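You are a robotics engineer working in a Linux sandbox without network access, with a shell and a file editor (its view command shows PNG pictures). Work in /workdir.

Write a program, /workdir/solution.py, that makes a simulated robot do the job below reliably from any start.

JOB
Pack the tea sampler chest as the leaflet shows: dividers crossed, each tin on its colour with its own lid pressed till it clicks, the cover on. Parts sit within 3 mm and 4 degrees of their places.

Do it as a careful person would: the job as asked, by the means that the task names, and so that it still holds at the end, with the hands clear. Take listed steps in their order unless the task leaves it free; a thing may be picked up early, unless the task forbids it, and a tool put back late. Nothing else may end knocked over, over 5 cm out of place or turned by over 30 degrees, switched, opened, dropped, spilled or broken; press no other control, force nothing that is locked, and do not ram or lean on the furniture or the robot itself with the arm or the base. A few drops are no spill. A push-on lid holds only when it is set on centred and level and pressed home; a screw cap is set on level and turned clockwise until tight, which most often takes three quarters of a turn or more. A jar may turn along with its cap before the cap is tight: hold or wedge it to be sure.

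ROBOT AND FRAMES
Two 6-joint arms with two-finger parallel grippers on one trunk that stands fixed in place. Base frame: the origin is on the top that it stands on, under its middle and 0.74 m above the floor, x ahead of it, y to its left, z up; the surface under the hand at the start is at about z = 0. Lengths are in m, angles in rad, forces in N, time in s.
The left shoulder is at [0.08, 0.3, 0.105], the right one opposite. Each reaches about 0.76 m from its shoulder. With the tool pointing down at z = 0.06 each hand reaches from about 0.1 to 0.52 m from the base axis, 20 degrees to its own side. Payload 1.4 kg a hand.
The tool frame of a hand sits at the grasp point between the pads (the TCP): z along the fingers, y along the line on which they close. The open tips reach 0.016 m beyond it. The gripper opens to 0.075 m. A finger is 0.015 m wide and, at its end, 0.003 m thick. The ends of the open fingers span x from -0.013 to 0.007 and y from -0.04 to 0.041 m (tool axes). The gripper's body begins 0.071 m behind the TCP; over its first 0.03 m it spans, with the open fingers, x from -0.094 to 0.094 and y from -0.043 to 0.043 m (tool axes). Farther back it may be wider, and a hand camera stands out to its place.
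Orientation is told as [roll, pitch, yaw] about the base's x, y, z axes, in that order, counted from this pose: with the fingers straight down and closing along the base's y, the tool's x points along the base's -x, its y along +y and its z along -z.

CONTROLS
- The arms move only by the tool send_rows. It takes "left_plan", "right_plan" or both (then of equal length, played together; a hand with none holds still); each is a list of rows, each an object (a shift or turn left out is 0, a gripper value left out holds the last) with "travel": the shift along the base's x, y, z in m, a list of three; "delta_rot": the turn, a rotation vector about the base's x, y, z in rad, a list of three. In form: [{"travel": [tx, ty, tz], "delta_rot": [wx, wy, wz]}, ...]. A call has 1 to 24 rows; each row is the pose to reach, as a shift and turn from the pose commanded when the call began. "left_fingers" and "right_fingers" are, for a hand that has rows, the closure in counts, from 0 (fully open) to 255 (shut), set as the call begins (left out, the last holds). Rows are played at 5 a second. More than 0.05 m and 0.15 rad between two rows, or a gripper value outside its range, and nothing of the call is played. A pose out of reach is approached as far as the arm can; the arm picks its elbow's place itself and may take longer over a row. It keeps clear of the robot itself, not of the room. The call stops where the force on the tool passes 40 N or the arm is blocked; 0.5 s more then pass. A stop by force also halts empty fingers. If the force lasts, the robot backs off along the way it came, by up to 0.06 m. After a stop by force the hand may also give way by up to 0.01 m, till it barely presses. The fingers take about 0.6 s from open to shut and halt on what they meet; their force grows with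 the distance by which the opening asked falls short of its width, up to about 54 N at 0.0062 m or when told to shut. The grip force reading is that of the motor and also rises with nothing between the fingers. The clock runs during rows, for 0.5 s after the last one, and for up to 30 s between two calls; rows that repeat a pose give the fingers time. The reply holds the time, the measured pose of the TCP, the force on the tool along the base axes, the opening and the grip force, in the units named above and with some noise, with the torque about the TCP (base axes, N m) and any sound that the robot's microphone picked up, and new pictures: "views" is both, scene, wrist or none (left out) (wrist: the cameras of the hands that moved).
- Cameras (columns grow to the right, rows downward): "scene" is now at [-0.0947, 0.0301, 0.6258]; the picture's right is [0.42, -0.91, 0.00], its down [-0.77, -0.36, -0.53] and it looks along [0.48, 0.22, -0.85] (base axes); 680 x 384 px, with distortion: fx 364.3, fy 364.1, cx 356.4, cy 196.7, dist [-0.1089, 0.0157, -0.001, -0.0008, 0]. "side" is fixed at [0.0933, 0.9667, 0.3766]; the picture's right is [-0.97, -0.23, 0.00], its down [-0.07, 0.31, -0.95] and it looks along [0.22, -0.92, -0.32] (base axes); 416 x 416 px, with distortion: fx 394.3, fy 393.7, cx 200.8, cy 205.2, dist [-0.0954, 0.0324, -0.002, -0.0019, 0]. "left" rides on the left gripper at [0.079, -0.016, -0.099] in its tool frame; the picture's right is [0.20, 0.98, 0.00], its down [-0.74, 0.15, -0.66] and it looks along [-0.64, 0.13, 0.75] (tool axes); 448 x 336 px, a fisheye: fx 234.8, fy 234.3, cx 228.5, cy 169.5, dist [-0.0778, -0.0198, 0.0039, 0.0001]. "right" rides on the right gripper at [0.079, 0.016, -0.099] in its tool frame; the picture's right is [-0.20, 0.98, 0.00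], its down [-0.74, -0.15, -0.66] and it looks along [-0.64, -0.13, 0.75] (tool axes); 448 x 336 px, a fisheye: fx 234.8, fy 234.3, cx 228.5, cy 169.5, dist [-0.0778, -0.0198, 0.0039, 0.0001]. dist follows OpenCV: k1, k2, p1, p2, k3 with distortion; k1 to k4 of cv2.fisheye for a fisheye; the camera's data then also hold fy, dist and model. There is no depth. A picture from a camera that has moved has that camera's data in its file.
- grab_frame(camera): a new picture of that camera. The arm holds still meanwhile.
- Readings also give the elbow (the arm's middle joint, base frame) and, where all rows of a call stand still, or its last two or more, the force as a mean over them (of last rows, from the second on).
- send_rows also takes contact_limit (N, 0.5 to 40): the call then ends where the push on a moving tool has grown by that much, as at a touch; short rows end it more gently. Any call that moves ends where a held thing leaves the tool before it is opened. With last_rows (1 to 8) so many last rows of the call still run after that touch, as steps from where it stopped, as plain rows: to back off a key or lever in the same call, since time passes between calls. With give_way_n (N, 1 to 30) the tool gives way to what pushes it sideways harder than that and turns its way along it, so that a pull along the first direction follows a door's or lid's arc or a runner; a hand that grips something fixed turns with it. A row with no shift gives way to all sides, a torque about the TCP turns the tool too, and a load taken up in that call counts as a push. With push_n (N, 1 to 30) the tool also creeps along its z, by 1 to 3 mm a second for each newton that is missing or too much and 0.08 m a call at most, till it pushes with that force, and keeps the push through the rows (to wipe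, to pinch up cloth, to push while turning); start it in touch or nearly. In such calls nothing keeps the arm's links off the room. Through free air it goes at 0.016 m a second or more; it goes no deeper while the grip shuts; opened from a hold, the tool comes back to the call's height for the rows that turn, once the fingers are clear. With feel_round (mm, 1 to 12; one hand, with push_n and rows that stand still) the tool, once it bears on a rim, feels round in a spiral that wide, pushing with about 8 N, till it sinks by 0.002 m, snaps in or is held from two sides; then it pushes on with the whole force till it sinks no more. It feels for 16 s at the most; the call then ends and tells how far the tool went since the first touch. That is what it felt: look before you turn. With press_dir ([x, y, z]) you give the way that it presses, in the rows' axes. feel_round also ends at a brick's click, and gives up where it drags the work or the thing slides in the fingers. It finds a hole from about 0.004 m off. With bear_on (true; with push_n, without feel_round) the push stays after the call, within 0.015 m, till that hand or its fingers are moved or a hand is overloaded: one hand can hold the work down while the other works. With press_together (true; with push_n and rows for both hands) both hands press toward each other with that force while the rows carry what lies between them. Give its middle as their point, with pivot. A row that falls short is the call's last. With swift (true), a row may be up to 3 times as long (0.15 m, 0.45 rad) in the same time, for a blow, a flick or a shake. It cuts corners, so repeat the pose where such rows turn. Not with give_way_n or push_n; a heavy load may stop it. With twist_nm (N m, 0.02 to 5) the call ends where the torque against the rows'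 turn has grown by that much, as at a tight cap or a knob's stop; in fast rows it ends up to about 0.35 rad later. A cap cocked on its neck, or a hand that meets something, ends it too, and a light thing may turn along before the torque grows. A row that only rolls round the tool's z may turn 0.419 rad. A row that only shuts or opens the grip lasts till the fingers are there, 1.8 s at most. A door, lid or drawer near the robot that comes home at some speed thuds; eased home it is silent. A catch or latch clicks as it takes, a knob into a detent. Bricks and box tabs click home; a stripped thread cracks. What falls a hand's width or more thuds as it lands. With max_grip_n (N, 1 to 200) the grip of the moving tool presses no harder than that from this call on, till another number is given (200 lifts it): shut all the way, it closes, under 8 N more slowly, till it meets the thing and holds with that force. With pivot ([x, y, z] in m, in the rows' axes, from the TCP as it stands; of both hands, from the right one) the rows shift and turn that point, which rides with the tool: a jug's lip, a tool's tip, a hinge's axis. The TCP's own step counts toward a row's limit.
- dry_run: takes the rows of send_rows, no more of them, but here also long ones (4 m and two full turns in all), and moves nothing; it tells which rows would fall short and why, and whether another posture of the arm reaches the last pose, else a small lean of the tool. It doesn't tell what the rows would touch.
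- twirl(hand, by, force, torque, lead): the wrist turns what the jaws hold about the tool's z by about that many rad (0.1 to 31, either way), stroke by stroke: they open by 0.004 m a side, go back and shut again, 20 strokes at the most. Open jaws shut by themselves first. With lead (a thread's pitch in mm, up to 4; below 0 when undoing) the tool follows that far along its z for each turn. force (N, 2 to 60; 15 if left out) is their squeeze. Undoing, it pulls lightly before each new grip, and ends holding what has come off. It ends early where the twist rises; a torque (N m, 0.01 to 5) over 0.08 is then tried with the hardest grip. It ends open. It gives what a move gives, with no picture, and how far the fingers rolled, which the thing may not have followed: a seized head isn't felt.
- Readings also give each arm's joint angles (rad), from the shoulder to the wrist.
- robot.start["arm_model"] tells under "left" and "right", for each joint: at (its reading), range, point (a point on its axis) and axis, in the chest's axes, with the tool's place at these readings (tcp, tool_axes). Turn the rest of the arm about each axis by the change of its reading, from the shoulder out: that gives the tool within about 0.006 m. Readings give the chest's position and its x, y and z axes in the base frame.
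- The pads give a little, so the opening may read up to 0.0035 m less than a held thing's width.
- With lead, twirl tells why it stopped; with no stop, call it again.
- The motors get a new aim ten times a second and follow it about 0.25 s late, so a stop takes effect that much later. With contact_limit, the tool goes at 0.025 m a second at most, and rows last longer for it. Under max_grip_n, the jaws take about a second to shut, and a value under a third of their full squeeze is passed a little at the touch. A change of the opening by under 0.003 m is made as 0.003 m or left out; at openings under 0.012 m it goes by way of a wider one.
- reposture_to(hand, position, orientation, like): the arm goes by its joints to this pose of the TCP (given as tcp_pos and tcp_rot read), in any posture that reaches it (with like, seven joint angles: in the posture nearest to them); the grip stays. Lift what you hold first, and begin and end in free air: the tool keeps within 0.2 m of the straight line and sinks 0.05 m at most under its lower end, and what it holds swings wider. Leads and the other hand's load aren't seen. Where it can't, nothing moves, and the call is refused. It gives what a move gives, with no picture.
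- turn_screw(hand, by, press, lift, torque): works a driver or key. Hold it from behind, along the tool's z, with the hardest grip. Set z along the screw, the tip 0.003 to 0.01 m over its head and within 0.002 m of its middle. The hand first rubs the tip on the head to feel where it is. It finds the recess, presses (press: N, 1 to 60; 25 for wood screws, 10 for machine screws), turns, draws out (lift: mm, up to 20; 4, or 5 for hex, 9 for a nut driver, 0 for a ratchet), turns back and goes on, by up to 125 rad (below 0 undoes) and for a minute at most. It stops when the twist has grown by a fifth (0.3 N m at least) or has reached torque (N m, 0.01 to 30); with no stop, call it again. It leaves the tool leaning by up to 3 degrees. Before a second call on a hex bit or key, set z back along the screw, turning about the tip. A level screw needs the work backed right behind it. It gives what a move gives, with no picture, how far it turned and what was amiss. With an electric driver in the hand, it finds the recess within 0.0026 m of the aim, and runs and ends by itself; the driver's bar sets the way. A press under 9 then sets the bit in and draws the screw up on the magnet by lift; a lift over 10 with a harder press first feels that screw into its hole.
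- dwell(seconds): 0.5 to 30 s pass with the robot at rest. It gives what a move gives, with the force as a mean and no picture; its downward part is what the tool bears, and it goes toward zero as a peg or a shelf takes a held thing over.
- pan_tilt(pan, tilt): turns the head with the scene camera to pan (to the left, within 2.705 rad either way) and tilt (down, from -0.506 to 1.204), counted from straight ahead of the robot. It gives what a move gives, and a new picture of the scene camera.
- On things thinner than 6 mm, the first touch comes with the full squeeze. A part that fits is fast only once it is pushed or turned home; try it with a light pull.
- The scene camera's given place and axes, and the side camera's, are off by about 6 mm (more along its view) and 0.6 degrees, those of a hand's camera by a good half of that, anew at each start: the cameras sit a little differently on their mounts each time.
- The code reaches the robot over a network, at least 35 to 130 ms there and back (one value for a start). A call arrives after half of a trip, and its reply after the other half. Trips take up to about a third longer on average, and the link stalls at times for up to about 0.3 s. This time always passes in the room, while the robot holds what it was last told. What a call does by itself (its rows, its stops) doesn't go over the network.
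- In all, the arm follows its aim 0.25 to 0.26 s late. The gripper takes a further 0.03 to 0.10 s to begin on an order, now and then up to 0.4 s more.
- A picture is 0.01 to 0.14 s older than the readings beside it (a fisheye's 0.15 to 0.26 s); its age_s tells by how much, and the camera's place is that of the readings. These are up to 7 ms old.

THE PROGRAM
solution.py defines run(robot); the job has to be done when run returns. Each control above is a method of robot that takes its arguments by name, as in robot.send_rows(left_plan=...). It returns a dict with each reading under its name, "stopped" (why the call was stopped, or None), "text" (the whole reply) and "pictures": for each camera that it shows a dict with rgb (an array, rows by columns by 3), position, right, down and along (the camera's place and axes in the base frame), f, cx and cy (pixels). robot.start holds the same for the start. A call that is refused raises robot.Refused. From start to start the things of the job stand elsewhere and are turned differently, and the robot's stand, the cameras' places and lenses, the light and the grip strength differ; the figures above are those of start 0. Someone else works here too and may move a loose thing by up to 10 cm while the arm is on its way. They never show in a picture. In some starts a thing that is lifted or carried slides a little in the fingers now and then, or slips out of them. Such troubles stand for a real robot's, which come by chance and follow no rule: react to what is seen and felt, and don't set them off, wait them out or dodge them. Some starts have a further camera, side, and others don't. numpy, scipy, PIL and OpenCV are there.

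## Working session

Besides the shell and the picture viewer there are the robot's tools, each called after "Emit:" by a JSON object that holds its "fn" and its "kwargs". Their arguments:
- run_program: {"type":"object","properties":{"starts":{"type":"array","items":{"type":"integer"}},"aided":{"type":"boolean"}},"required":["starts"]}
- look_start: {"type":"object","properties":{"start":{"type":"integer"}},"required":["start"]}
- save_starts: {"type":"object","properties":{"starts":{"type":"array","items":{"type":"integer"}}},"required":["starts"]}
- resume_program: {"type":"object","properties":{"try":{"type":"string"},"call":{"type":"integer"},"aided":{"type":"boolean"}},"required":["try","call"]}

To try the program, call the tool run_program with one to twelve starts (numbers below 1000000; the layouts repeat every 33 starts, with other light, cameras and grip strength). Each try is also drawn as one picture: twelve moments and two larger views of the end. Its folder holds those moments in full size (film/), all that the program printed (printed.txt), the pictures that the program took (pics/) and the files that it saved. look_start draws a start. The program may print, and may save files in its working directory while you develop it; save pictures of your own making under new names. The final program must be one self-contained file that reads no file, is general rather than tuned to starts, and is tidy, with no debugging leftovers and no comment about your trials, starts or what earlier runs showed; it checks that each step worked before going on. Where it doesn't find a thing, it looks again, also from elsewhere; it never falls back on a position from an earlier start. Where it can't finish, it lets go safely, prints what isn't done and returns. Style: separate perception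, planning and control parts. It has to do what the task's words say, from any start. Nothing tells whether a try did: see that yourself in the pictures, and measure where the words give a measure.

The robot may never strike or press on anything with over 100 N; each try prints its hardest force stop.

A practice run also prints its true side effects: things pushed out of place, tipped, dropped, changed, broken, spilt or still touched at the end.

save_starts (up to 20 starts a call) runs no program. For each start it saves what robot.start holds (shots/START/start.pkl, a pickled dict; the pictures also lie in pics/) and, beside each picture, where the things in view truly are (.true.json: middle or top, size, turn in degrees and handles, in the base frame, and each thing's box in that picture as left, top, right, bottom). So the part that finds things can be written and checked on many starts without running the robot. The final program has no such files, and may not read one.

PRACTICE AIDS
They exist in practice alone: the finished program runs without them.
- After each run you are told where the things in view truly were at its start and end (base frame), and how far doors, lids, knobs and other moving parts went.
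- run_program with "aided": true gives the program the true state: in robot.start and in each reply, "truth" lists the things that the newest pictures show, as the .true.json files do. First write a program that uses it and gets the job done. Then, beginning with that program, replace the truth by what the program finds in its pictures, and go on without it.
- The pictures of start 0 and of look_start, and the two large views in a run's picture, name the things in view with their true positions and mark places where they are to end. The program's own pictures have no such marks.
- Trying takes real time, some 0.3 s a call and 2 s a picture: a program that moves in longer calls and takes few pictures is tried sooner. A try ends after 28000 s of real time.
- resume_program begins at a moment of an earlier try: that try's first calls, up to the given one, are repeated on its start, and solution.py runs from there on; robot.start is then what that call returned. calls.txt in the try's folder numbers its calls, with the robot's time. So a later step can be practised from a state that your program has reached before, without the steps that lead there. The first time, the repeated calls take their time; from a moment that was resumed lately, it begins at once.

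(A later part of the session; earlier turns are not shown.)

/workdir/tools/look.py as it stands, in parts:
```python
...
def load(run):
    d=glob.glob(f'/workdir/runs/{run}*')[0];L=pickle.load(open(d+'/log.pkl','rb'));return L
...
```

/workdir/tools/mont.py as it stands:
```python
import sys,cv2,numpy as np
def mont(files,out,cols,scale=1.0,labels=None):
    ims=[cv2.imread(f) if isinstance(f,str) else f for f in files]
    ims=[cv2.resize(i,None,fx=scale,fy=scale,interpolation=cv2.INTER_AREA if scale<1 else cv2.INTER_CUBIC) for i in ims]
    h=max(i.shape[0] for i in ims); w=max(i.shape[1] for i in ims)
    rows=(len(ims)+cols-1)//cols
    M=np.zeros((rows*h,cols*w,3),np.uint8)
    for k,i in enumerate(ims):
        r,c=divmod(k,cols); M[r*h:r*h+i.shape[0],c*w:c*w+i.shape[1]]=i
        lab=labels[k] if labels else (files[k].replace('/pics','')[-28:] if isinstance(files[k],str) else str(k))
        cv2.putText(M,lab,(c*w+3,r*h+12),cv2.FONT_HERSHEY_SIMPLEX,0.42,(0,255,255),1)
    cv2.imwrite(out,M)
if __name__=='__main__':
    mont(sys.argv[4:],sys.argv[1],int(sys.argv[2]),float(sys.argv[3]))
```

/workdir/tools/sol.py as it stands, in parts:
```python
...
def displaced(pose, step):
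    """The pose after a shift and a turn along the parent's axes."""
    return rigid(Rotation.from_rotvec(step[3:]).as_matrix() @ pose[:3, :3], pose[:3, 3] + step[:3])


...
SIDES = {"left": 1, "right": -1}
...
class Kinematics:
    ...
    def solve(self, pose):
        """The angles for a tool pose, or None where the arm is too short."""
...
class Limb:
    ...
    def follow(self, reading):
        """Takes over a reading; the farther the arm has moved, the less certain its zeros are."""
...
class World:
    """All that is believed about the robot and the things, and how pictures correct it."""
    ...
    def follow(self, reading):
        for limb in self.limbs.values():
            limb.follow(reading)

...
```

```bash
cd /workdir && cat src/f_control.py src/g_task.py
```

```text
# ======================================================================================
# Control: moving the arms
# ======================================================================================

class Setback(Exception):
    """A step did not work out."""


class Arm:
    """Moves one arm to true poses, allowing for the friction and the play in its joints."""

    LAG = np.array([4.5, 11, 8, 7, 6.5, 6.5]) * 1e-3
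    STIFFNESS = np.array([70.0, 70.0, 70.0, 8.0, 8.0, 8.0])
    STILL = 1e-3

    def __init__(self, robot, world, side):
        self.robot, self.world, self.side, self.limb = robot, world, side, world.limbs[side]
        self.kinematics = self.limb.kinematics
        self.command, self.sag, self.heard = self.limb.read, np.zeros(6), ""

    def pose(self):
        return self.limb.tool.world()

    def rows(self, commands):
        origin = self.kinematics.forward(self.command)
        steps = [difference(self.kinematics.forward(command), origin) for command in commands]
        return {self.side + "_plan": [{"travel": step[:3].tolist(), "delta_rot": step[3:].tolist()} for step in steps]}

    def send(self, commands, **options):
        """Plays joint commands as rows."""
        for first in range(0, len(commands), 24):
            part = commands[first:first + 24]
            try:
                reply = self.robot.send_rows(**self.rows(part), **options)
            except self.robot.Refused as refusal:
                raise Setback(f"a move was refused: {refusal}") from refusal
            self.world.follow(reply)
            self.command, self.heard = part[-1], self.heard + str(reply.get("heard", ""))
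            if reply["stopped"]:
                self.command = self.limb.read
                raise Setback(reply["stopped"])
        return reply

    def commands(self, poses):
        """Joint commands that lead the tool through poses, and the way that each joint moves last."""
        angles, way, commands = self.limb.angles(), np.zeros(6), [self.command]
        for pose in poses:
            target = self.kinematics.solve(pose)
            if target is None:
                raise Setback(f"a pose is out of the {self.side} arm's reach")
            moves = np.abs(target - angles) > self.STILL
            way, angles = np.where(moves, np.sign(target - angles), way), np.where(moves, target, angles)
            ahead = target - self.limb.offsets() + self.sag + way * (self.LAG + Limb.PLAY)
            commands.append(np.where(moves, ahead, commands[-1]))
        return commands[1:], way

    def reaches(self, poses):
        """Whether the robot would let the tool go through these poses."""
        commands = self.commands(poses)[0]
        reply = self.robot.dry_run(**self.rows(commands[::-1 - len(commands) // 24][::-1]))
        say('      dry', reply['text'][:150]) if self.side + " hand would fall short" in reply else None  # DEV
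        return self.side + " hand would fall short" not in reply

    def follow(self, poses, free=True, **options):
        """Moves through poses; in free air it learns how far the joints sag."""
        commands, way = self.commands(poses)
        reply = self.send(commands + commands[-1:], **options)
        if free:
            surprise = self.command - self.limb.read - way * self.LAG - self.sag
            if np.abs(surprise).max() > 0.06:
                self.command = self.command - surprise
                raise Setback(f"the {self.side} arm fell short")
            self.sag += 0.4 * np.abs(way) * surprise
        return reply

    def line(self, goal, step=0.02, **options):
        return self.follow(straight(self.pose(), goal, step), **options)

    def home(self, goal, point, tolerance):
        """Comes down on a goal again and again, until a point of the tool is close enough to it."""
        for attempt in range(8):
            miss = carry(goal, point) - carry(self.pose(), point)
            say('    home', attempt, miss / MM)  # DEV
            if norm(miss * [1, 1, 0.4]) < tolerance * (1 + 0.15 * attempt):
                return
            above = raised(goal, 4 * MM)
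            self.follow(straight(self.pose(), above) + straight(above, goal, 2.1 * MM))

    def wait(self, rows=1, **options):
        return self.send([self.command] * rows, **options)

    def fingers(self, width):
        """The option that sets the opening."""
        return {self.side + "_fingers": int(round(255 * (1 - width / OPEN_WIDTH)))}

    def push(self, point, force):
        """Bears straight down with a point of the tool, by bending each joint's spring as far as
        that takes. Returns the force that is read."""
        lever = self.pose()[:3, :3] @ point
        load = np.array([0, 0, -force])
        torques = self.kinematics.jacobian(self.limb.angles()).T @ np.r_[load, np.cross(lever, load)]
        target = self.limb.read + self.sag + torques / self.STIFFNESS
        count = int(np.abs(target - self.command).max() / 0.04) + 1
        commands = [self.command + (target - self.command) * (index + 1) / count for index in range(count)]
        return self.send(commands + [target])[self.side + "_ft_force"][2]


# ======================================================================================
# Control: the job
# ======================================================================================

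HEAD_AT_WORK = (0.1, 0.98)
# Places to look from: an arm, its angles, and the head's pan and tilt.
LOOKOUTS = [("right", REST["right"], HEAD_AT_WORK),
            ("right", (0.6, -0.3, 0.25, -0.45, 0, 0), (-0.45, 1.1)),
            ("left", (-0.3, -0.5, 0.5, -0.3, 0, 1.7), (0.6, 1.1)),
            ("right", (0.0, -0.5, 0.5, -0.3, 0, -1.7), (-0.8, 1.1)),
            ("right", (0.8, -0.4, 0.4, -0.3, 0, 1.3), (0.0, 1.2)),
            ("left", (-0.8, -0.4, 0.4, -0.3, 0, -1.3), (0.3, 0.8))]
NUDGES = np.array([(0, 0), (0, 0), (1, 0), (-1, 0), (0, 1), (0, -1)]) * MM
PLACE_TOLERANCE, TRIES = 2.1 * MM, 6


class Packer:
    """Does the leaflet's steps one by one, and checks each of them in the pictures."""

    def __init__(self, robot):
        self.robot, self.world = robot, World(robot.start)
        self.planner = Planner(self.world)
        self.arms = {side: Arm(robot, self.world, side) for side in SIDES}
        self.steps = packing_order(self.world.things)
        self.clicked, self.head = set(), None

    # ---- Looking ----

    def see(self, reply, cameras):
        """Takes in a reply's pictures; returns the view of the last one."""
        for camera in cameras:
            view = self.world.observe(camera, reply["pictures"][camera])
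            self.world.search(view, self.world.missing())
        return view

    def look(self, arm, scene=False):
        return self.see(arm.wait(views="both" if scene else "wrist"), ["scene"] * scene + [arm.side])

    def aim_head(self, direction):
        reply = self.robot.pan_tilt(pan=direction[0], tilt=direction[1])
        self.head = direction
        self.world.follow(reply)
        self.see(reply, ["scene"])

    def survey(self, wanted):
        """Looks from one place after another until the wanted things are found."""
        for side, angles, direction in LOOKOUTS:
            arm = self.use(side)
            self.travel(arm, arm.kinematics.forward(angles), OPEN_WIDTH)
            self.aim_head(direction)
            if set(wanted) & set(self.world.missing()) and angles[5]:
                self.look(arm)
            say('  survey', [thing.name for thing in self.world.missing()])  # DEV
            if not set(wanted) & set(self.world.missing()):
                break
        if self.head != HEAD_AT_WORK:
            self.aim_head(HEAD_AT_WORK)

    # ---- Moving ----

    def travel(self, arm, goal, width=None):
        route = self.planner.route(arm.side, goal, max(arm.limb.width, width or 0))
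        if route is None or not arm.reaches(route):
            self.planner.avoid(arm.side, goal)
            raise Setback(f"the {arm.side} arm has no free way")
        arm.follow(route, **({} if width is None else arm.fingers(width)))

    def rest(self, arm):
        if not arm.limb.rests():
            self.travel(arm, arm.kinematics.forward(REST[arm.side]))

    def use(self, side):
        """The arm on one side, once the other one is out of its way."""
        for other in SIDES.keys() - {side}:
            self.rest(self.arms[other])
        return self.arms[side]

    # ---- Taking and putting ----

    def take(self, arm, thing, plan):
        """Picks a thing up; returns False if it is no longer where the plan expected it."""
        planned = thing.world() @ plan.hold
        self.travel(arm, raised(planned, plan.rise), open_width(thing))
        if not self.look(arm, scene=True).confirms(thing):
            thing.lost = True
            self.planner.avoid(arm.side, planned)
            raise Setback(f"the {thing.name} is not to be seen under the hand")
        goal = thing.world() @ plan.hold
        if (norm(difference(goal, planned)[:3]) > 0.03 or self.planner.room(arm.side, goal) < 0.02
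                or self.planner.gaps(arm.side, goal, arm.limb.width, thing).min() < 0):
            return False
        ready = raised(goal, thing.kind.grip_depth + 0.012)
        descent = straight(arm.pose(), ready) + straight(ready, raised(goal, MM), 0.008)
        if not arm.reaches(descent):
            self.planner.avoid(arm.side, goal)
            raise Setback(f"the {arm.side} arm cannot get down to the {thing.name}")
        arm.follow(descent, free=False)
        if not self.look(arm).confirms(thing) or norm(difference(thing.world() @ plan.hold, arm.pose())[:3]) > 7 * MM:
            raise Setback(f"the fingers did not get round the {thing.name}")
        arm.home(thing.world() @ plan.hold, PAD[:3, 3], 1.4 * MM)
        say('  grip miss', difference(thing.world() @ plan.hold, arm.pose()) / [MM, MM, MM, DEG, DEG, DEG])  # DEV
        arm.wait(4, **arm.fingers(0))
        if abs(arm.limb.width + MM - thing.kind.grip_width) > 2.5 * MM:
            arm.wait(3, **arm.fingers(open_width(thing)))
            raise Setback(f"the fingers did not close on the {thing.name}")
        self.world.grasp(thing, arm.side, plan.hold)
        arm.line(raised(arm.pose(), plan.rise), 0.012, free=False)
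        self.check_load(arm, thing)
        return True

    def check_load(self, arm, thing, scene=False):
        view = self.look(arm, scene)
        if view.doubts(thing) and not self.world.refit(view, thing, loose(6, 6, 6, 4, 8, 4)) and view.refutes(thing):
            raise Setback(f"the {thing.name} is not in the hand")
        return view

    def put(self, arm, thing, seat):
        """Brings the held thing to a seat and lets it go there."""
        target = self.bring(arm, thing, seat)
        if seat.parent is None:
            arm.line(carrying(thing, target, 0.01))
            self.check_load(arm, thing)
        elif not any(self.insert(arm, thing, target, nudge) for nudge in NUDGES):
            raise Setback(f"the {thing.name} does not go in")
        if seat.parent is None or thing.kind is TIN:
            arm.home(carrying(thing, target, 3 * MM), thing.pose[:3, 3], 0.7 * MM if seat.parent else 3 * MM)
            arm.line(raised(arm.pose(), -offset(thing, target)[2] - MM), 2.1 * MM, free=False)
        say('  down', offset(thing, target) / [MM, MM, MM, DEG, DEG, DEG])  # DEV
        self.world.release(thing, target)
        arm.wait(3, **arm.fingers(release_width(thing)))
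        arm.line(raised(arm.pose(), thing.kind.grip_depth + 0.025), 0.01, free=False)
        self.look(arm)
        say('  left', offset(thing, target) / [MM, MM, MM, DEG, DEG, DEG], thing.lost)  # DEV

    def bring(self, arm, thing, seat):
        """Carries the held thing over a seat, and follows the seat if that has been moved."""
        for _ in range(4):
            station = self.planner.station(arm.side, thing, seat.world(), inverse(thing.pose), release_width(thing))
            if np.isinf(station.cost):
                break
            target = Body("target", (), turn(2, station.turn), seat)
            self.travel(arm, carrying(thing, target, station.rise))
            self.check_load(arm, thing, scene=True)
            if seat.parent is not None and self.world.things["chest"].lost:
                break
            if norm(offset(thing, target)[:2]) < 0.025:
                return target
        raise Setback(f"the {thing.name} cannot be brought to its seat")

    def insert(self, arm, thing, target, nudge):
        """Aims the held thing just over its seat and lowers it; returns False if it snags."""
        kind, aim = thing.kind, Body("aim", (), shift(*nudge), target)
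        arm.line(carrying(thing, aim, kind.entry + 9 * MM))
        self.check_load(arm, thing)
        for attempt in range(4):
            arm.home(carrying(thing, aim, kind.entry + 3 * MM), thing.pose[:3, 3], kind.play)
            before = offset(thing, aim)
            self.check_load(arm, thing)
            say('  aim', before[:3] / MM, offset(thing, aim) / [MM, MM, MM, DEG, DEG, DEG])  # DEV
            if norm(offset(thing, aim)[:2]) < kind.play * (1.4 + 0.3 * attempt):
                break
        for height in (kind.entry - 8 * MM, 4 * MM if kind is TIN else -3 * MM):
            arm.line(raised(arm.pose(), height - offset(thing, aim)[2]), 4 * MM, free=False)
            say('  lower', round(height / MM), offset(thing, aim) / [MM, MM, MM, DEG, DEG, DEG])  # DEV
            if offset(thing, aim)[2] > max(height, -MM) + 3.5 * MM:
                arm.line(raised(arm.pose(), kind.entry + 9 * MM - offset(thing, aim)[2]), 8 * MM, free=False)
                return False
        return True

    def press(self, lid):
        """Presses a lid that lies on its tin, harder and harder, until it clicks."""
        plan, tips = self.planner.pressing(lid), np.array([1.5, 0, 15.5]) * MM
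        if plan.side is None:
            raise Setback(f"no arm can press the {lid.name}")
        arm = self.use(plan.side)
        self.travel(arm, raised(lid.world() @ plan.hold, plan.rise), 0.0)
        if not self.look(arm).confirms(lid):
            raise Setback(f"the {lid.name} is not to be seen on its tin")
        arm.home(raised(lid.world() @ plan.hold, 4 * MM), tips, 1.0 * MM)
        arm.line(raised(lid.world() @ plan.hold, -2 * MM), 2.1 * MM, free=False)
        arm.heard, asked, felt = "", 4.0, 0.0
        while "snap" not in arm.heard and felt < 33 and asked < 55:
            asked += 4
            felt = arm.push(tips, asked)
            say('  push', asked, LOG['calls'][-1][2][arm.side + '_ft_force'], carry(inverse(lid.world()) @ arm.pose(), tips) / MM)  # DEV
        if "snap" in arm.heard:
            self.clicked.add(lid)
        arm.push(tips, 0.0)
        arm.line(raised(arm.pose(), plan.rise), 0.01, free=False)
        self.world.belief.blur(lid.parent, loose(1, 1))
        self.look(arm)
        say('  pressed', lid in self.clicked, offset(lid.parent, dict(self.steps)[lid.parent])[:3] / MM, lid.pose[:3, 3] / MM)  # DEV

    # ---- The job ----

    def seated(self, thing, seat):
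        return thing.parent is seat.parent and not thing.lost and norm(offset(thing, seat)[:3]) < PLACE_TOLERANCE

    def undone(self):
        return [(thing, seat) for thing, seat in self.steps
                if not self.seated(thing, seat) or (thing.kind is LID and thing not in self.clicked)]

    def do_step(self, thing, seat):
        if self.seated(thing, seat):
            return self.press(thing)
        if {thing, thing.parent, self.world.things["chest"]} & set(self.world.missing()):
            self.survey([thing, thing.parent, self.world.things["chest"]])
        plan, target = self.planner.transfer(thing, seat)
        if plan.side is None:
            raise Setback(f"no arm can move the {thing.name}")
        say(thing.name, plan.side, round(180 - lean_of(plan.hold) / DEG), round(plan.cost, 1), target.name)  # DEV
        arm = self.use(plan.side)
        if self.take(arm, thing, plan):
            self.put(arm, thing, target)

    def run(self):
        self.see(self.robot.start, ["scene"])
        self.survey(self.world.things.values())
        tries = dict.fromkeys(self.world.things.values(), 0)
        while self.undone():
            thing, seat = self.undone()[0]
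            tries[thing] += 1
            if tries[thing] > TRIES:
                break
            self.do_step(thing, seat)
        for arm in self.arms.values():
            self.rest(arm)


def run(robot):
    Packer(robot).run()
```

```bash
cd /workdir && cat tools/build.py tools/devlog.py tools/look.py tools/resume.py tools/ed.py; ls runs | tail -20; ls tmp
```

```text
import glob,sys,re
def source(dev=True):
    s=''.join(open(f).read() for f in sorted(glob.glob('/workdir/src/[a-y]_*.py')))
    if not dev: s=''.join(l for l in s.splitlines(True) if '# DEV' not in l)
    return s.rstrip()+'\n'+('\n\n'+open('/workdir/tools/devlog.py').read() if dev else '')
if __name__=='__main__':
    mode=sys.argv[1] if len(sys.argv)>1 else 'dev'
    if mode=='final': open('/workdir/solution.py','w').write(source(False))
    else: open('/workdir/solution.py','w').write(source()+''.join('\n\n'+open(f).read() for f in sys.argv[1:]))
import pickle, time, traceback
np.set_printoptions(precision=1, suppress=True, linewidth=170)
LOG = {'looks': [], 'calls': [], 'lines': []}
def say(*a):
    s = ' '.join(str(x) for x in a); LOG['lines'].append('[%d/%d] ' % (len(LOG['calls']), len(LOG['looks'])) + s)
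def nodes_of(W):
    N = dict(W.things); N['hc'] = W.head_camera; N['head'] = W.head_camera.parent
    for h, l in W.limbs.items():
        for i in range(6): N[f'{h}z{i}'] = l.zeros[i]; N[f'{h}l{i}'] = l.links[i]
        N[h + 'tool'] = l.tool; N[h + 'seat'] = l.camera.parent; N[h + 'f0'], N[h + 'f1'] = l.fingers
    return N
def snapshot(W):
    N = nodes_of(W); name = {id(v): k for k, v in N.items()}
    return dict(nodes={k: (v.pose.copy(), name.get(id(v.parent)), {a: b for a, b in vars(v).items() if isinstance(b, (bool, int))}) for k, v in N.items()},
                co=[(name[id(n)], int(a)) for n, a in W.belief.coordinates], cov=W.belief.covariance.copy(),
                limbs={h: (l.read, l.slack, l.width) for h, l in W.limbs.items()})
def restore(W, S):
    N = nodes_of(W)
    for k, (p, par, flags) in S['nodes'].items():
        N[k].pose = p; N[k].parent = N[par] if par else None; vars(N[k]).update(flags)
    W.belief.coordinates = [(N[n], a) for n, a in S['co']]; W.belief.covariance = S['cov']
    for h, l in W.limbs.items(): l.read, l.slack, l.width = S['limbs'][h]
    return W
class Recorder:
    def __init__(s, robot): s.robot = robot; s.start = robot.start; s.Refused = robot.Refused; LOG['start'] = robot.start
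    def __getattr__(s, name):
        def call(**kw):
            r = getattr(s.robot, name)(**kw); LOG['calls'].append((name, kw, r))
            extra = [l for l in r['text'].split('\n') if l and not l.startswith(('left_', 'right_', 'chest ', 'head pan', 't:', 'truth')) and 'joints allow' not in l]
            if extra and name != 'dry_run': say('      TEXT', ' | '.join(extra)[:400])
            return r
        return call
def short(n): return ''.join(w[0] for w in n.split()) if ' ' in n else n[:3]
def hook():
    plain = World.observe
    def observe(W, name, shot, *a, **k):
        before = snapshot(W); v = plain(W, name, shot, *a, **k)
        LOG['looks'].append((name, shot, before, len(LOG['calls']), snapshot(W)))
        say('      look', name, ' '.join('%s%s%d/%d' % (short(t.name), '=' if f.accepted else '!', f.found, f.expected) for t, f in v.fits.items() if f.expected))
        return v
    World.observe = observe
    return plain
_run = run
def run(robot):
    plain = hook(); t0 = time.process_time()
    try: _run(Recorder(robot))
    except Exception: say(traceback.format_exc()); print(traceback.format_exc()[-600:])
    World.observe = plain
    open('notes.txt', 'w').write('\n'.join(LOG['lines']) + '\n'); pickle.dump(LOG, open('log.pkl', 'wb'))
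    print('calls', len(LOG['calls']), 'looks', len(LOG['looks']), 'cpu %.0f' % (time.process_time() - t0), 't', LOG['calls'][-1][2].get('t'))
import sys; sys.path[:0]=['/workdir/tools','/workdir/tmp']
from dv import *
def load(run):
    d=glob.glob(f'/workdir/runs/{run}*')[0];L=pickle.load(open(d+'/log.pkl','rb'));return L
def redo(L,k):
    name,shot,before,call,after=L['looks'][k-1];W=restore(World(L['start']),before);return W,W.observe(name,shot)
if __name__=='__main__':
    L=load(sys.argv[1]);ims=[];S=float(os.environ.get('S',1.5));box=eval(os.environ.get('BOX','None'))
    for k in map(int,sys.argv[2:]):
        W,v=redo(L,k);ims.append(draw(v.picture,[] if os.environ.get('RAW') else list(v.fits.values()),S,box if v.picture.fisheye else eval(os.environ.get('SBOX','(140,0,588,336)'))))
        print(k,' '.join('%s%s%d/%d'%(short(t.name),'=' if f.accepted else '!',f.found,f.expected) for t,f in v.fits.items() if f.expected))
    mont(ims,'/workdir/tmp/m.png',int(os.environ.get('C',3)),labels=sys.argv[2:])
def resumed(robot, run, look):
    import glob
    L = pickle.load(open(glob.glob('/workdir/runs/%s*' % run)[0] + '/log.pkl', 'rb'))
    P = Packer(robot); restore(P.world, L['looks'][look - 1][4]); P.world.follow(robot.start)
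    return P
def sub(f,a,b):
    f='/workdir/src/'+{'a':'a_geometry','b':'b_models','c':'c_vision','d':'d_world','e':'e_planning','f':'f_control','g':'g_task'}[f]+'.py'
    s=open(f).read(); assert s.count(a)==1,(f,a,s.count(a)); open(f,'w').write(s.replace(a,b))
def cut(f,a,b,new):
    f='/workdir/src/'+{'a':'a_geometry','b':'b_models','c':'c_vision','d':'d_world','e':'e_planning','f':'f_control','g':'g_task'}[f]+'.py'
    s=open(f).read(); assert s.count(a)==1,(f,a,s.count(a)); i=s.index(a); j=s.index(b,i+len(a)) if b else len(s); open(f,'w').write(s[:i]+new+s[j:])
005_start16
006_start16
007_start30
008_start16
009_start16
010_start16
011_start0
011_start22
011_start24
011_start25
011_start26
011_start3
011_start31
011_start4
011_start7
011_start8
012_start30
013_start30
014_start1
014_start30
c1.py
e1.py
e2.py
e3.py
e4.py
f1.py
fitround.py
g1.pkl
g1.py
g2.py
g3.py
k.py
k2.py
kin.pkl
m.png
m2.png
o1
o2
p1.py
p5.pkl
s0.png
s22.png
s24.png
s25.png
s26.png
s3.png
s31.png
s4.png
s7.png
s8.png
src_v1
t1.py
t10.py
t11.py
t12.py
t2.py
t3.py
t4.py
t5.py
t5b.py
t6.py
t7.py
t8.py
t9.py
x1.py
```

```bash
cd /workdir && cat runs/014_start30/notes.txt | cut -c1-220 | head -150; ls runs/014_start30
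```

```text
[0/1]       look scene 
[5/2]       look scene lea=128/141 che=481/537 cov=599/679 dd=109/121 blo=94/127 pd=87/97 bt=108/120 yt=109/114 rt=114/122 bl=67/89 gt=116/125 gl=79/88 rl=82/92 yl=92/94
[5/2]   survey []
[5/2] dark divider left 10 3.0 seat
[9/3]       look scene lea=110/119 che=482/537 cov=297/351 dd=110/120 blo=98/123 pd=11/12 bt=103/120 yt=108/114 rt=115/122 bl=68/90 gt=118/125 gl=77/88 rl=82/92 yl=91/94
[9/4]       look left cov=638/719 dd=53/58 blo=94/106 pd=58/64 che=186/210 gl=84/92 bt=50/53 rt=50/59 yl=88/91 bl=94/96 gt=58/78 rl=31/41
[12/5]       look left dd=45/63 blo=101/122 pd=50/58 cov=306/450 che=68/79 gl=83/88 bl=85/90
[12/5]     home 0 [ 0.2 -1.8  1.1]
[13/5]     home 1 [ 1.  -0.1  1.4]
[13/5]   grip miss [ 0.9 -0.   1.4 -0.2 -0.4 -0.2]
[16/6]       look left dd=35/42 cov=615/713 blo=91/110 pd=62/67 che=161/186 gl=86/90 yl=85/91 bl=92/96 yt!0/46 rl=91/96
[19/7]       look scene lea=62/69 che=383/438 cov=231/295 dd=51/65 blo=105/110 pd=58/66 bt=108/120 yt=105/111 rt=114/122 bl=67/90 gt=117/124 gl=70/88 rl=82/92 yl=33/35
[19/8]       look left che=354/366 dd=25/32 bt=45/45 gl=28/31 rt=96/102 yl=79/87 bl=88/92 rl=85/92
[21/9]       look left che=353/365 dd=27/31 bt=38/39 gl=24/33 yl=74/86 rt=76/80 bl=89/92 yt!0/25 rl=87/93
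[21/9]     home 0 [ 0.2 -1.5 -5.8]
[22/9]     home 1 [-0.   0.7 -1.5]
[23/9]     home 2 [-0.9  0.7  0.8]
[24/9]     home 3 [0.2 0.5 1.3]
[25/9]     home 4 [1.5 0.5 2.1]
[26/9]     home 5 [-0.5 -0.9  2.1]
[27/9]     home 6 [-0.2  1.2 -0.1]
[28/9]     home 7 [-0.2  1.3  1.4]
[30/10]       look left che=356/367 dd=27/31 bt=32/32 gl=19/29 yl=69/72 rt=76/79 bl=89/93 rl=90/95
[30/10]   aim [-0.4 -0.2 34.4] [-0.5 -0.1 33.8  0.4 -0.  -0.5]
[31/10]   lower 26 [ 0.2 -0.2 27.1  0.3 -0.3 -0.6]
[32/10]   lower -3 [ 0.2 -0.2  0.6  0.6 -0.3 -0.6]
[32/10]   down [ 0.2 -0.2  0.6  0.6 -0.3 -0.6]
[35/11]       look left che=392/403 dd!7/27 bt=46/58 gl=27/33 yl=77/83 rt=52/57 bl=89/94 rl=85/92
[35/11]   left [0. 0. 0. 0. 0. 0.] False
[35/11] pale divider left 10 2.4 seat
[38/12]       look scene lea=135/141 che=435/490 cov=528/640 dd=74/88 blo=132/145 pd=78/97 bt=105/120 yt=105/110 rt=115/122 bl=66/90 gt=116/124 gl=75/88 rl=80/90 yl=92/94
[38/13]       look left cov=458/555 pd=37/47 blo=116/141 che=190/213 dd=15/21 gl=88/92 rt=103/115 bl=92/95 gt=40/54 rl=49/64
[41/14]       look left cov=308/399 pd=47/56 blo=76/105 che=42/49 dd!2/11 gl=89/93 bl=81/84 rl=24/31
[41/14]     home 0 [-1.2 -1.3 -1.3]
[42/14]     home 1 [-0.6 -0.5 -0.7]
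[42/14]   grip miss [-0.7 -0.5 -0.7 -0.1 -0.4 -0. ]
[45/15]       look left pd=19/24 cov=498/615 blo=105/127 che=187/226 gl=86/93 bt!5/32 yl=25/25 bl=92/96 yt=76/103 rl=92/98
[49/16]       look scene lea=88/93 che=332/372 cov=570/656 dd=45/61 blo=183/200 bt=104/120 yt=105/109 rt=115/122 bl=68/90 gt=118/124 gl=62/88 rl=81/90
[49/17]       look left che=421/458 pd=32/36 dd=33/41 cov=431/537 blo=114/118 bt=115/128 rt=117/133 gt=126/135
[51/18]       look left che=399/426 pd=29/33 dd=35/41 cov=358/496 blo=84/90 bt=113/131 rt=120/133 gt=110/116
[51/18]     home 0 [-0.8  1.8 -5.2]
[52/18]     home 1 [-0.6  0.2  0.9]
[53/18]     home 2 [ 0.1 -0.6  1.7]
[54/18]     home 3 [ 1.3 -0.7  2.9]
[55/18]     home 4 [0.8 1.5 0.6]
[56/18]     home 5 [0.3 1.3 0.6]
[57/18]     home 6 [-0.4  0.7  0.6]
[58/19]       look left che=399/412 pd=30/32 dd=35/39 cov=356/487 blo=79/86 bt=117/132 rt=120/133 gt=95/105
[58/19]   aim [ 0.4 -0.7 36.4] [ 1.3  0.2 37.4 -0.1 -0.3  0.3]
[58/19]     home 0 [-1.3 -0.2 -0.4]
[59/19]     home 1 [ 0.3 -0.6  2.1]
[60/19]     home 2 [ 1.7 -1.3  2.3]
[61/19]     home 3 [ 0.8 -1.   1.4]
[62/19]     home 4 [0.  0.1 0.9]
[63/20]       look left che=400/413 pd=26/30 dd=35/40 cov=351/488 blo=78/84 bt=120/131 rt=121/133 gt=103/111
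[63/20]   aim [-0.  -0.1 36.1] [ 0.1 -1.6 36.  -0.4  0.1  0. ]
[63/20]     home 0 [-0.1  1.6  1. ]
[64/20]     home 1 [-0.1 -1.1  2.2]
[65/20]     home 2 [ 1.2 -1.7  0.5]
[66/20]     home 3 [-0.2  1.2 -1.1]
[67/20]     home 4 [-0.8  0.3  2.1]
[68/20]     home 5 [-0.1 -0.8  2.1]
[69/20]     home 6 [-0.6  1.7 -1.1]
[70/20]     home 7 [ 0.4 -0.5  0.6]
[71/21]       look left che=398/408 pd=31/33 dd=32/38 cov=370/489 blo=82/88 bt=117/132 rt=122/133 gt=100/107
[71/21]   aim [-0.4  0.5 36.4] [-0.4  1.7 36.7  0.5 -0.  -0.6]
[71/21]     home 0 [ 0.4 -1.7  0.3]
[72/21]     home 1 [ 0.2 -1.5  0.2]
[73/21]     home 2 [ 0.2 -0.2  0.1]
[74/22]       look left che=395/407 pd=28/32 dd=34/39 cov=364/489 blo=81/87 bt=116/131 rt=123/133 gt=101/109
[74/22]   aim [-0.2  0.2 36.9] [-0.8 -0.2 36.2  0.1  0.  -0.4]
[75/22]   lower 26 [-0.6  0.  25.2  0.1 -0.1 -0.4]
[76/22]   lower -3 [-1.  -0.3  1.7  0.3 -0.2 -0.6]
[76/22]   down [-1.  -0.3  1.7  0.3 -0.2 -0.6]
[79/23]       look left che=405/420 dd=26/40 pd=20/27 cov=337/466 blo=78/86 bt=119/131 rt=121/133 yl=22/31 gt=96/105
[79/23]   left [-0.   0.3  0.  -0.5 -0.  -0. ] False
[79/23] red tin right 20 3.0 seat
[85/24]       look scene lea=125/129 che=440/491 cov=598/680 dd=62/86 blo=174/200 pd=30/32 bt=102/121 yt=111/122 rt=113/122 bl=71/91 gt=97/104 gl=71/88 rl=79/90 yl=91/94
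[85/25]       look right che=187/202 dd!4/50 cov=508/614 pd!16/44 rt=100/118 gt=117/129 yl=89/95
[88/26]       look right che=94/95 bt=27/30 pd!5/11 cov=240/339 rt=118/131 gt=108/128 yl=92/93
[88/26]     home 0 [1.  1.  1.4]
[89/26]     home 1 [ 0.2 -1.1  2.5]
[89/26]   grip miss [ 0.2 -1.1  2.5  0.   0.1 -0.2]
[92/27]       look right che=180/196 rt=111/127 dd!2/44 cov=464/572 pd!15/41 gt=120/130 yl=90/95
[95/28]       look scene lea=82/86 che=392/447 cov=559/613 dd=60/86 blo=180/200 pd=29/33 rt=51/60 bt=108/121 bl=68/91 gl=74/89 rl=69/78
[95/29]       look right che=235/250 dd!5/26 pd=25/36 cov=175/200 rt=82/112 blo=140/169 yl=76/90
[97/30]       look right che=230/244 dd!10/31 pd=30/43 cov=171/267 rt=71/98 blo=138/173 yl=78/90
[97/30]     home 0 [-1.8  0.  -2. ]
[98/30]     home 1 [0.7 1.1 1.9]
[99/30]     home 2 [-0.4  1.6  0.6]
[100/30]     home 3 [ 0.3 -0.4  0.2]
[101/31]       look right che=227/244 dd!13/33 pd=33/44 cov!155/266 rt=67/97 blo=138/171 yl=82/90
[101/31]   aim [-0.3  0.4 36.8] [-0.5  1.5 37.3  0.3 -0.   0.1]
[101/31]     home 0 [ 0.5 -1.5 -0.3]
[102/31]     home 1 [ 0.7  1.7 -2.1]
[103/31]     home 2 [-0.6 -0.9 -2.5]
[104/31]     home 3 [-0.4  1.5  3.7]
[105/31]     home 4 [-0.2 -1.  -0.2]
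[106/32]       look right che=232/243 dd!15/35 pd=31/45 cov=161/267 rt=64/98 blo=142/172 yl=75/90
[106/32]   aim [ 0.2  1.  37.2] [-0.7 -0.  36.5  0.1  0.1  0. ]
[107/32]   lower 26 [-1.6  0.6 25.9  0.   0.3  0.2]
[108/32]   lower 4 [-1.3  1.5  4.5  0.1  0.2  0.2]
[108/32]     home 0 [ 1.3 -1.5 -1.5]
[109/32]     home 1 [-0.3 -1.  -0.3]
[110/32]     home 2 [-0.1 -0.6 -0.2]
[111/32]   down [-0.4 -0.1 -0.5  0.2  0.3  0. ]
[114/33]       look right che=223/232 dd!17/36 pd=34/45 cov=239/391 rt=71/86 blo=151/171 yl=76/89
[114/33]   left [-0.2 -1.8  0.   0.   0.   0. ] False
[114/33] yellow tin right 20 2.4 seat
[117/34]       look scene lea=138/141 che=393/436 cov=603/678 dd=69/89 blo=180/200 pd=29/31 bt=105/121 rt=58/70 yt=112/124 bl=71/91 gt=120/124 gl=72/89 rl=81/90 yl=92/94
[117/35]       look right che=42/48 yt=112/119 bt=105/128 gt=132/134 yl=58/59
[120/36]       look right yt=113/127 rl=28/31 bt=80/83 gt=125/132
[120/36]     home 0 [ 1.8 -1.2  0.9]
[121/36]     home 1 [0.  0.1 1.5]
[121/36]   grip miss [-0.   0.1  1.5  0.1 -0.4  0. ]
[124/37]       look right che=35/41 yt=104/124 bt=108/128 gt=31/32 yl=54/55
[127/38]       look scene lea=81/87 che=344/402 cov=601/678 dd=69/91 blo=183/200 pd=26/30 yt=38/62 bt=105/121 rt=58/70 bl=71/91 gl=69/89 rl=79/90 yl=50/53
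[127/39]       look right che=273/326 dd!7/43 pd!16/30 cov=252/330 yt=71/116 blo=124/167 gl=83/89 yl=67/71
[129/40]       look right che=281/308 dd!9/49 pd!18/32 cov=254/363 yt=72/115 blo=122/165 gl=80/89 yl=60/62
[129/40]     home 0 [-1.3  0.1 -8.5]
[130/40]     home 1 [-0.4  0.3  1. ]
[131/41]       look right che=276/304 dd!10/44 pd!16/32 cov=280/396 yt=71/115 blo=107/165 gl=84/87 yl=56/57
[131/41]   aim [ 0.4 -0.3 36. ] [ 0.7 -0.8 35.3 -0.4 -0.2 -0.2]
[132/41]   lower 26 [-0.3 -1.2 25.8 -0.6 -0.1 -0.2]
[133/41]   lower 4 [-0.5 -0.6  4.6 -0.3 -0.3 -0.2]
[133/41]     home 0 [ 0.5  0.6 -1.6]
[134/41]     home 1 [ 1.  -0.8 -0.2]
[135/41]     home 2 [-0.8  0.5  0.7]
[136/41]     home 3 [0.8 1.6 0.9]
[137/41]     home 4 [1.2 2.2 0.9]
[138/41]     home 5 [ 1.  -1.3  0.7]
[139/41]     home 6 [ 1.2 -1.7  0.6]
[140/41]     home 7 [ 1.  -1.6  0.6]
[142/41]   down [ 1.6 -1.6  1.4  0.1  0.1  0. ]
[145/42]       look right che=294/309 dd!5/51 pd=19/32 cov=366/517 yt=83/108 rt=48/58 blo=111/161 gl=80/81 yl=75/79
[145/42]   left [ 2. -3.  0.  0.  0.  0.] False
[145/42] Traceback (most recent call last):
  File "solution.py", line 1623, in run
    try: _run(Recorder(robot))
         ~~~~^^^^^^^^^^^^^^^^^
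  File "solution.py", line 1575, in run
    Packer(robot).run()
    ~~~~~~~~~~~~~~~~~^^
  File "solution.py", line 1569, in run
    self.do_step(thing, seat)
    ~~~~~~~~~~~~^^^^^^^^^^^^^
  File "solution.py", line 1554, in do_step
    raise Setback(f"no arm can move the {thing.name}")
<run_path>.Setback: no arm can move the dark divider

calls.txt
film
film.png
log.pkl
notes.txt
pics
printed.txt
solution.py
```

```bash
cd /workdir && cat tools/dv.py | head -40; cat > tmp/h1.py <<'E'
import sys; sys.path[:0]=['/workdir/tools','/workdir/tmp']
from look import *
def series(run):
    L=load(run); W=World(L['start']); cmd={h:W.limbs[h].read_pose for h in SIDES}; out=[]
    for i,(n,kw,r) in enumerate(L['calls']):
        if n!='send_rows': continue
        h='left' if 'left_plan' in kw else 'right'; K=W.limbs[h].kinematics
        before=W.limbs[h].read.copy(); c0=K.solve(cmd[h])
        ps=[displaced(cmd[h],np.r_[row['travel'],row['delta_rot']]) for row in kw[h+'_plan']]
        cmd[h]=ps[-1]; W.follow(r)
        out.append((i+1,h,c0,np.array([K.solve(p) for p in ps]),before,W.limbs[h].read.copy(),r))
    return out
if __name__=='__main__':
    a,b=int(sys.argv[2]),int(sys.argv[3])
    for i,h,c0,cs,b0,b1,r in series(sys.argv[1]):
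        if a<=i<=b: print(i,h[0],len(cs),'dc',(cs[-1]-c0)*1e3,'last',(cs[-1]-cs[max(0,len(cs)-4)])*1e3,'dq',(b1-b0)*1e3,'c-q',(cs[-1]-b1)*1e3)
E
python3 tmp/h1.py 014_start30 50 76;python3 tmp/h1.py 014_start30 130 143
```

```text
import sys,os,pickle,json,glob,time
sys.path.insert(0,'/workdir/tools')
import build,types
sol=types.ModuleType('sol');sys.modules['sol']=sol;_src=build.source();open('/workdir/tools/sol.py','w').write(_src);exec(compile(_src,'/workdir/tools/sol.py','exec'),sol.__dict__)
from sol import *
from mont import mont
np.set_printoptions(precision=2,suppress=True,linewidth=170)
def loadshot(f):
    c=json.load(open(f[:-4]+'.json'));c['rgb']=cv2.imread(f)[:,:,::-1].copy();return c
def readpose(r,h): return rigid(Rotation.from_euler('xyz',r[h+'_tcp_rot']).as_matrix(),r[h+'_tcp_pos'])@TOOL_DOWN
def tw(v): return np.r_[v[:3]/MM,v[3:]/DEG]
def draw(pic,fits,s=3,box=None,gamma=.7,label=None):
    if not isinstance(fits,(list,tuple)): fits=[fits]
    fits=[f.debug if hasattr(f,'debug') else f for f in fits if hasattr(f,'debug') or isinstance(f,tuple)]
    im=pic.rgb[:,:,::-1].astype('uint8');H,W=im.shape[:2]
    if box=='auto' and fits:
        U=np.vstack([f[0].pixels for f in fits]);box=[max(0,int(U[:,0].min())-8),max(0,int(U[:,1].min())-8),min(W,int(U[:,0].max())+9),min(H,int(U[:,1].max())+9)]
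    x0,y0,x1,y1=box if box and box!='auto' else (0,0,W,H)
    z=(255*(cv2.resize(im[y0:y1,x0:x1],None,fx=s,fy=s,interpolation=cv2.INTER_CUBIC)/255.)**gamma).astype('uint8')
    for o,m,miss,w in fits:
        for p,k in zip(o.pixels,m):
            cv2.circle(z,(int(((p[0]-x0+.5)*s-.5)*16),int(((p[1]-y0+.5)*s-.5)*16)),13,(0,255,0) if k else (255,0,255),-1,cv2.LINE_AA,4)
    return cv2.rotate(z,cv2.ROTATE_180) if pic.fisheye else z
def truth(s):
    T={}
    for f in glob.glob(f'/workdir/shots/{s}/pics/*.true.json'):
        for t in json.load(open(f))['things']: T[t['name']]=t
    return T
def wire(im,pic,campose,bodies,s=1,col=(0,255,255)):
    for b in bodies:
        V=inverse(campose)@b.world()
        for so in b.solids:
            if isinstance(so,Hull): P=so.wire
            else:
                e=so.edged;so.edged=True;P=so.edges(inverse(V)[:3,3])[0];so.edged=e
            P=carry(V,P);P=P[P[:,2]>.02]
            for p in pic.project(P): cv2.circle(im,(int((p[0]+.5)*s),int((p[1]+.5)*s)),0,col,-1)
    return im
50 l 3 dc [  -9.41   12.59  130.05 -139.6     2.46    6.66] last [ -6.42   7.56  51.52 -60.3    3.66   4.12] dq [ -14.48   21.68   97.47 -119.73    6.01   13.39] c-q [-4.99  3.5  13.69 -7.35  9.    5.64]
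51 l 1 dc [0. 0. 0. 0. 0. 0.] last [0. 0. 0. 0. 0. 0.] dq [ 0.    0.04  0.34 -0.39  0.    0.  ] c-q [-4.99  3.45 13.35 -6.96  9.    5.64]
52 l 4 dc [ -0.    -0.04  20.85 -21.44   1.83 -17.45] last [  0.    28.    13.42 -15.41  -0.    -0.  ] dq [  1.4   -0.67  24.31 -22.79   3.81 -14.17] c-q [-6.39  4.08  9.89 -5.62  7.01  2.36]
53 l 4 dc [ 0.   -1.85  1.38 -0.21  0.   19.85] last [  0.    28.    33.42 -33.41   0.     0.  ] dq [-2.62 -4.13  4.32 -0.45  3.41 16.51] c-q [-3.77  6.36  6.96 -5.38  3.6   5.7 ]
54 l 4 dc [ -0.    -0.2   -0.34  -0.03 -21.15 -19.15] last [ -0.    28.    33.42 -33.41   0.     0.  ] dq [  0.56   0.18   4.29  -1.82 -12.25 -10.39] c-q [-4.33  5.98  2.33 -3.6  -5.3  -3.06]
55 l 4 dc [ 0.   -0.27 -2.06  0.69 -0.   17.4 ] last [ -0.    28.    33.42 -33.41   0.     0.  ] dq [-3.39 -2.8  -9.19  2.43 -0.7  11.44] c-q [-0.95  8.51  9.45 -5.33 -4.6   2.9 ]
56 l 4 dc [ 16.11   0.85   1.62  -0.28  21.19 -19.57] last [  0.    28.    33.42 -33.41   0.    -0.  ] dq [  8.58   0.64   2.19  -3.63   8.89 -12.49] c-q [ 6.58  8.72  8.88 -1.98  7.7  -4.18]
57 l 4 dc [ 1.26  0.59  0.74  1.18  0.   17.82] last [ -0.    28.    33.42 -33.41   0.     0.  ] dq [ 2.55  1.59  0.03  2.42  0.76 11.75] c-q [ 5.3   7.72  9.59 -3.22  6.94  1.89]
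58 l 1 dc [0. 0. 0. 0. 0. 0.] last [0. 0. 0. 0. 0. 0.] dq [ 0.2  -0.28  0.36 -0.1  -0.02 -0.2 ] c-q [ 5.1   7.99  9.23 -3.12  6.96  2.09]
59 l 4 dc [-18.99   4.54  -1.74   2.07 -22.91 -17.61] last [  0.     4.54  33.42 -33.41   0.    -0.  ] dq [-10.65  11.49  -5.91   8.23  -6.24  -7.12] c-q [-3.24  1.04 13.4  -9.28 -9.71 -8.4 ]
60 l 4 dc [-0.   -2.7   1.96 -2.3  -1.7   0.  ] last [  0.    27.99  33.42 -33.41  -0.    -0.  ] dq [ -0.66 -12.45  16.13 -10.65  -3.55  -4.95] c-q [-2.58 10.79 -0.78 -0.93 -7.86 -3.45]
61 l 4 dc [17.33  2.28 -4.49  1.96 -0.   16.72] last [ -0.     2.28  33.42 -33.41  -0.     0.  ] dq [ 9.93  4.46 -8.06  5.63 -0.99  7.19] c-q [ 4.82  8.61  2.79 -4.6  -6.87  6.08]
62 l 4 dc [-0.    0.5  -1.27 -0.29  0.    0.42] last [ -0.     0.5   33.42 -33.41   0.     0.  ] dq [-0.03  1.48 -3.82 -4.72 -1.01  0.4 ] c-q [ 4.85  7.63  5.34 -0.16 -5.86  6.1 ]
63 l 1 dc [0. 0. 0. 0. 0. 0.] last [0. 0. 0. 0. 0. 0.] dq [ 0.2  -0.22  0.69 -0.49 -0.01 -0.2 ] c-q [ 4.65  7.85  4.65  0.32 -5.85  6.3 ]
64 l 4 dc [ 0.   -0.35  0.27  5.17 24.84 -0.  ] last [  0.    27.99  33.42 -33.41  -0.    -0.  ] dq [ 2.63 -4.87  9.47  1.72 12.47  1.07] c-q [ 2.02 12.37 -4.55  3.78  6.52  5.22]
65 l 4 dc [-16.85   1.84  -3.8    2.54   0.   -18.08] last [ -0.    27.99  33.42 -33.41  -0.     0.  ] dq [ -9.71   3.9  -11.05  14.86   0.51  -7.53] c-q [-5.11 10.31  2.69 -8.55  6.02 -5.33]
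66 l 4 dc [-0.48  0.28  0.62 -3.41  0.   17.78] last [  0.    27.99  33.42 -33.41  -0.     0.  ] dq [ -2.91   3.43 -10.21  -1.65   0.21   7.1 ] c-q [ -2.68   7.15  13.52 -10.31   5.81   5.35]
67 l 4 dc [ 17.69  -1.09   4.7   -2.75   0.   -17.46] last [ -0.    27.99  33.42 -33.41   0.     0.  ] dq [  9.47  -1.48  16.61 -15.59   2.45  -5.43] c-q [ 5.53  7.54  1.61  2.54  3.36 -6.67]
68 l 4 dc [  0.    -0.5   -1.94   3.49 -20.61  -0.  ] last [ -0.    27.99  33.42 -33.41   0.     0.  ] dq [  1.81  -0.59  -4.03   8.27 -10.19  -1.63] c-q [ 3.72  7.64  3.69 -2.25 -7.07 -5.04]
69 l 4 dc [-16.9   -0.26  -0.33   0.18   0.    17.12] last [ -0.    27.99  33.42 -33.41   0.     0.  ] dq [-10.87   1.71 -12.82   7.2   -1.09  11.43] c-q [-2.31  5.66 16.17 -9.28 -5.98  0.64]
70 l 4 dc [ 17.52  -0.95   4.79  -2.7   21.   -19.21] last [  0.    27.99  33.42 -33.41   0.    -0.  ] dq [  8.36  -3.67  10.81  -3.32  10.69 -15.74] c-q [ 6.85  8.38 10.15 -8.66  4.33 -2.82]
71 l 1 dc [0. 0. 0. 0. 0. 0.] last [0. 0. 0. 0. 0. 0.] dq [ 0.    0.05  0.33 -0.38  0.    0.  ] c-q [ 6.85  8.33  9.82 -8.27  4.33 -2.82]
72 l 4 dc [  0.47   2.95  -1.26  -2.22 -25.44  23.28] last [ -0.    27.99  33.42 -33.41  -0.     0.  ] dq [  4.43  -0.62  -1.66  -0.23 -14.92  17.02] c-q [  2.89  11.89  10.22 -10.27  -6.19   3.44]
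73 l 4 dc [-18.36   1.72   0.31  -1.47  21.61 -18.2 ] last [  0.    27.99  33.42 -33.41  -0.    -0.  ] dq [-12.21   1.16   0.94  -3.93  10.7   -9.76] c-q [-3.26 12.45  9.59 -7.8   4.72 -5.01]
74 l 1 dc [0. 0. 0. 0. 0. 0.] last [0. 0. 0. 0. 0. 0.] dq [ 0.07  2.35 -0.92  1.4  -0.13  0.18] c-q [-3.33 10.1  10.5  -9.2   4.85 -5.19]
75 l 4 dc [ -0.     7.2   33.87 -39.44   0.     0.  ] last [  0.     4.33  21.84 -26.16   0.     0.  ] dq [  0.48   4.89  40.44 -46.74   1.44  -0.58] c-q [-3.81 12.41  3.93 -1.9   3.41 -4.61]
76 l 9 dc [   0.     23.33   87.7  -113.17   -0.      0.  ] last [  0.     7.32  19.33 -26.65  -0.     0.  ] dq [ -3.85  20.92  68.17 -88.13   3.56   0.99] c-q [  0.04  14.83  23.45 -26.94  -0.15  -5.6 ]
130 r 4 dc [ 21.45  54.15 -11.55   5.21 -23.07 -19.18] last [  0.     0.    36.33 -34.02  -0.    -0.  ] dq [ 12.7   32.39 -12.16   8.36 -15.62  -8.47] c-q [  5.19   2.45  15.73 -14.19  -2.01  -7.04]
131 r 1 dc [0. 0. 0. 0. 0. 0.] last [0. 0. 0. 0. 0. 0.] dq [ 0.18 -0.3   0.84 -0.56 -0.05 -0.17] c-q [  5.01   2.74  14.89 -13.62  -1.96  -6.87]
132 r 4 dc [  0.    -0.    37.72 -38.84   0.     0.  ] last [ -0.    -0.    23.88 -24.38   0.     0.  ] dq [  1.35  -0.33  40.71 -38.28  -0.43  -0.99] c-q [  3.66   3.08  11.9  -14.18  -1.54  -5.88]
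133 r 7 dc [  0.     7.97  77.9  -81.35   0.     0.  ] last [ -0.     3.02  24.35 -27.38   0.     0.  ] dq [  1.08   2.62  81.65 -88.41   0.71  -1.63] c-q [ 2.58  8.43  8.16 -7.11 -2.25 -4.25]
134 r 4 dc [-17.76  -1.44   6.94 -10.35  27.05  18.56] last [ -0.     1.85  33.17 -33.02   0.     0.  ] dq [-10.6    1.9    3.33  -6.06  19.95   9.81] c-q [ -4.57   5.09  11.78 -11.4    4.85   4.5 ]
135 r 4 dc [ -0.62   0.53  -0.6    0.38 -22.15  -0.  ] last [  0.     0.53  33.17 -33.02   0.     0.  ] dq [ -1.94  -0.89   3.53  -4.88 -14.42   0.71] c-q [-3.25  6.51  7.64 -6.14 -2.87  3.79]
136 r 4 dc [-0.    0.88 -2.01  2.33 22.42  0.  ] last [  0.     0.88  33.17 -33.02  -0.     0.  ] dq [-2.85  1.02 -2.88 11.12 16.8   4.9 ] c-q [ -0.41   6.37   8.51 -14.92   2.74  -1.11]
137 r 4 dc [ 17.15   0.47  -0.86  -2.12 -23.1  -16.87] last [  0.     0.47  33.17 -33.02  -0.     0.  ] dq [ 10.13  -0.23  -1.37   1.74 -14.73 -12.42] c-q [  6.62   7.08   9.02 -18.78  -5.63  -5.55]
138 r 4 dc [ 0.44  0.57 -0.31 -2.81 21.59 18.26] last [  0.     0.57  33.17 -33.02   0.    -0.  ] dq [  5.79  -0.68   3.01 -12.65   6.72   8.17] c-q [ 1.27  8.33  5.69 -8.95  9.24  4.54]
139 r 4 dc [-18.88   0.84  -1.52   2.24   1.1  -17.41] last [  0.     0.84  33.17 -33.02  -0.     0.  ] dq [-11.22   0.66   0.63  -1.05   8.56  -7.44] c-q [-6.39  8.51  3.55 -5.66  1.78 -5.43]
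140 r 4 dc [ -0.59   0.58  -1.77   2.66 -23.32  17.97] last [  0.     0.58  33.17 -33.02  -0.    -0.  ] dq [-0.07 -0.33 -0.16  2.45 -4.64  6.11] c-q [ -6.91   9.42   1.93  -5.45 -16.9    6.43]
141 r 4 dc [-0.56  0.71 -1.71  1.68 -3.67  0.  ] last [  0.     0.71  33.17 -33.02  -0.    -0.  ] dq [-7.61  2.53 -6.12  6.43 -5.    6.78] c-q [  0.15   7.6    6.34 -10.2  -15.57  -0.35]
142 r 3 dc [ -0.     2.12  13.04 -14.48   0.     0.  ] last [ 0.    2.12  5.05 -5.9  -0.   -0.  ] dq [ 0.11 -2.56  6.95 -7.14 -0.81 -0.51] c-q [  0.03  12.27  12.43 -17.53 -14.76   0.16]
143 r 3 dc [0. 0. 0. 0. 0. 0.] last [0. 0. 0. 0. 0. 0.] dq [ 1.37  1.02  0.04 -4.11 -9.54  0.27] c-q [ -1.34  11.26  12.39 -13.42  -5.22  -0.11]
```

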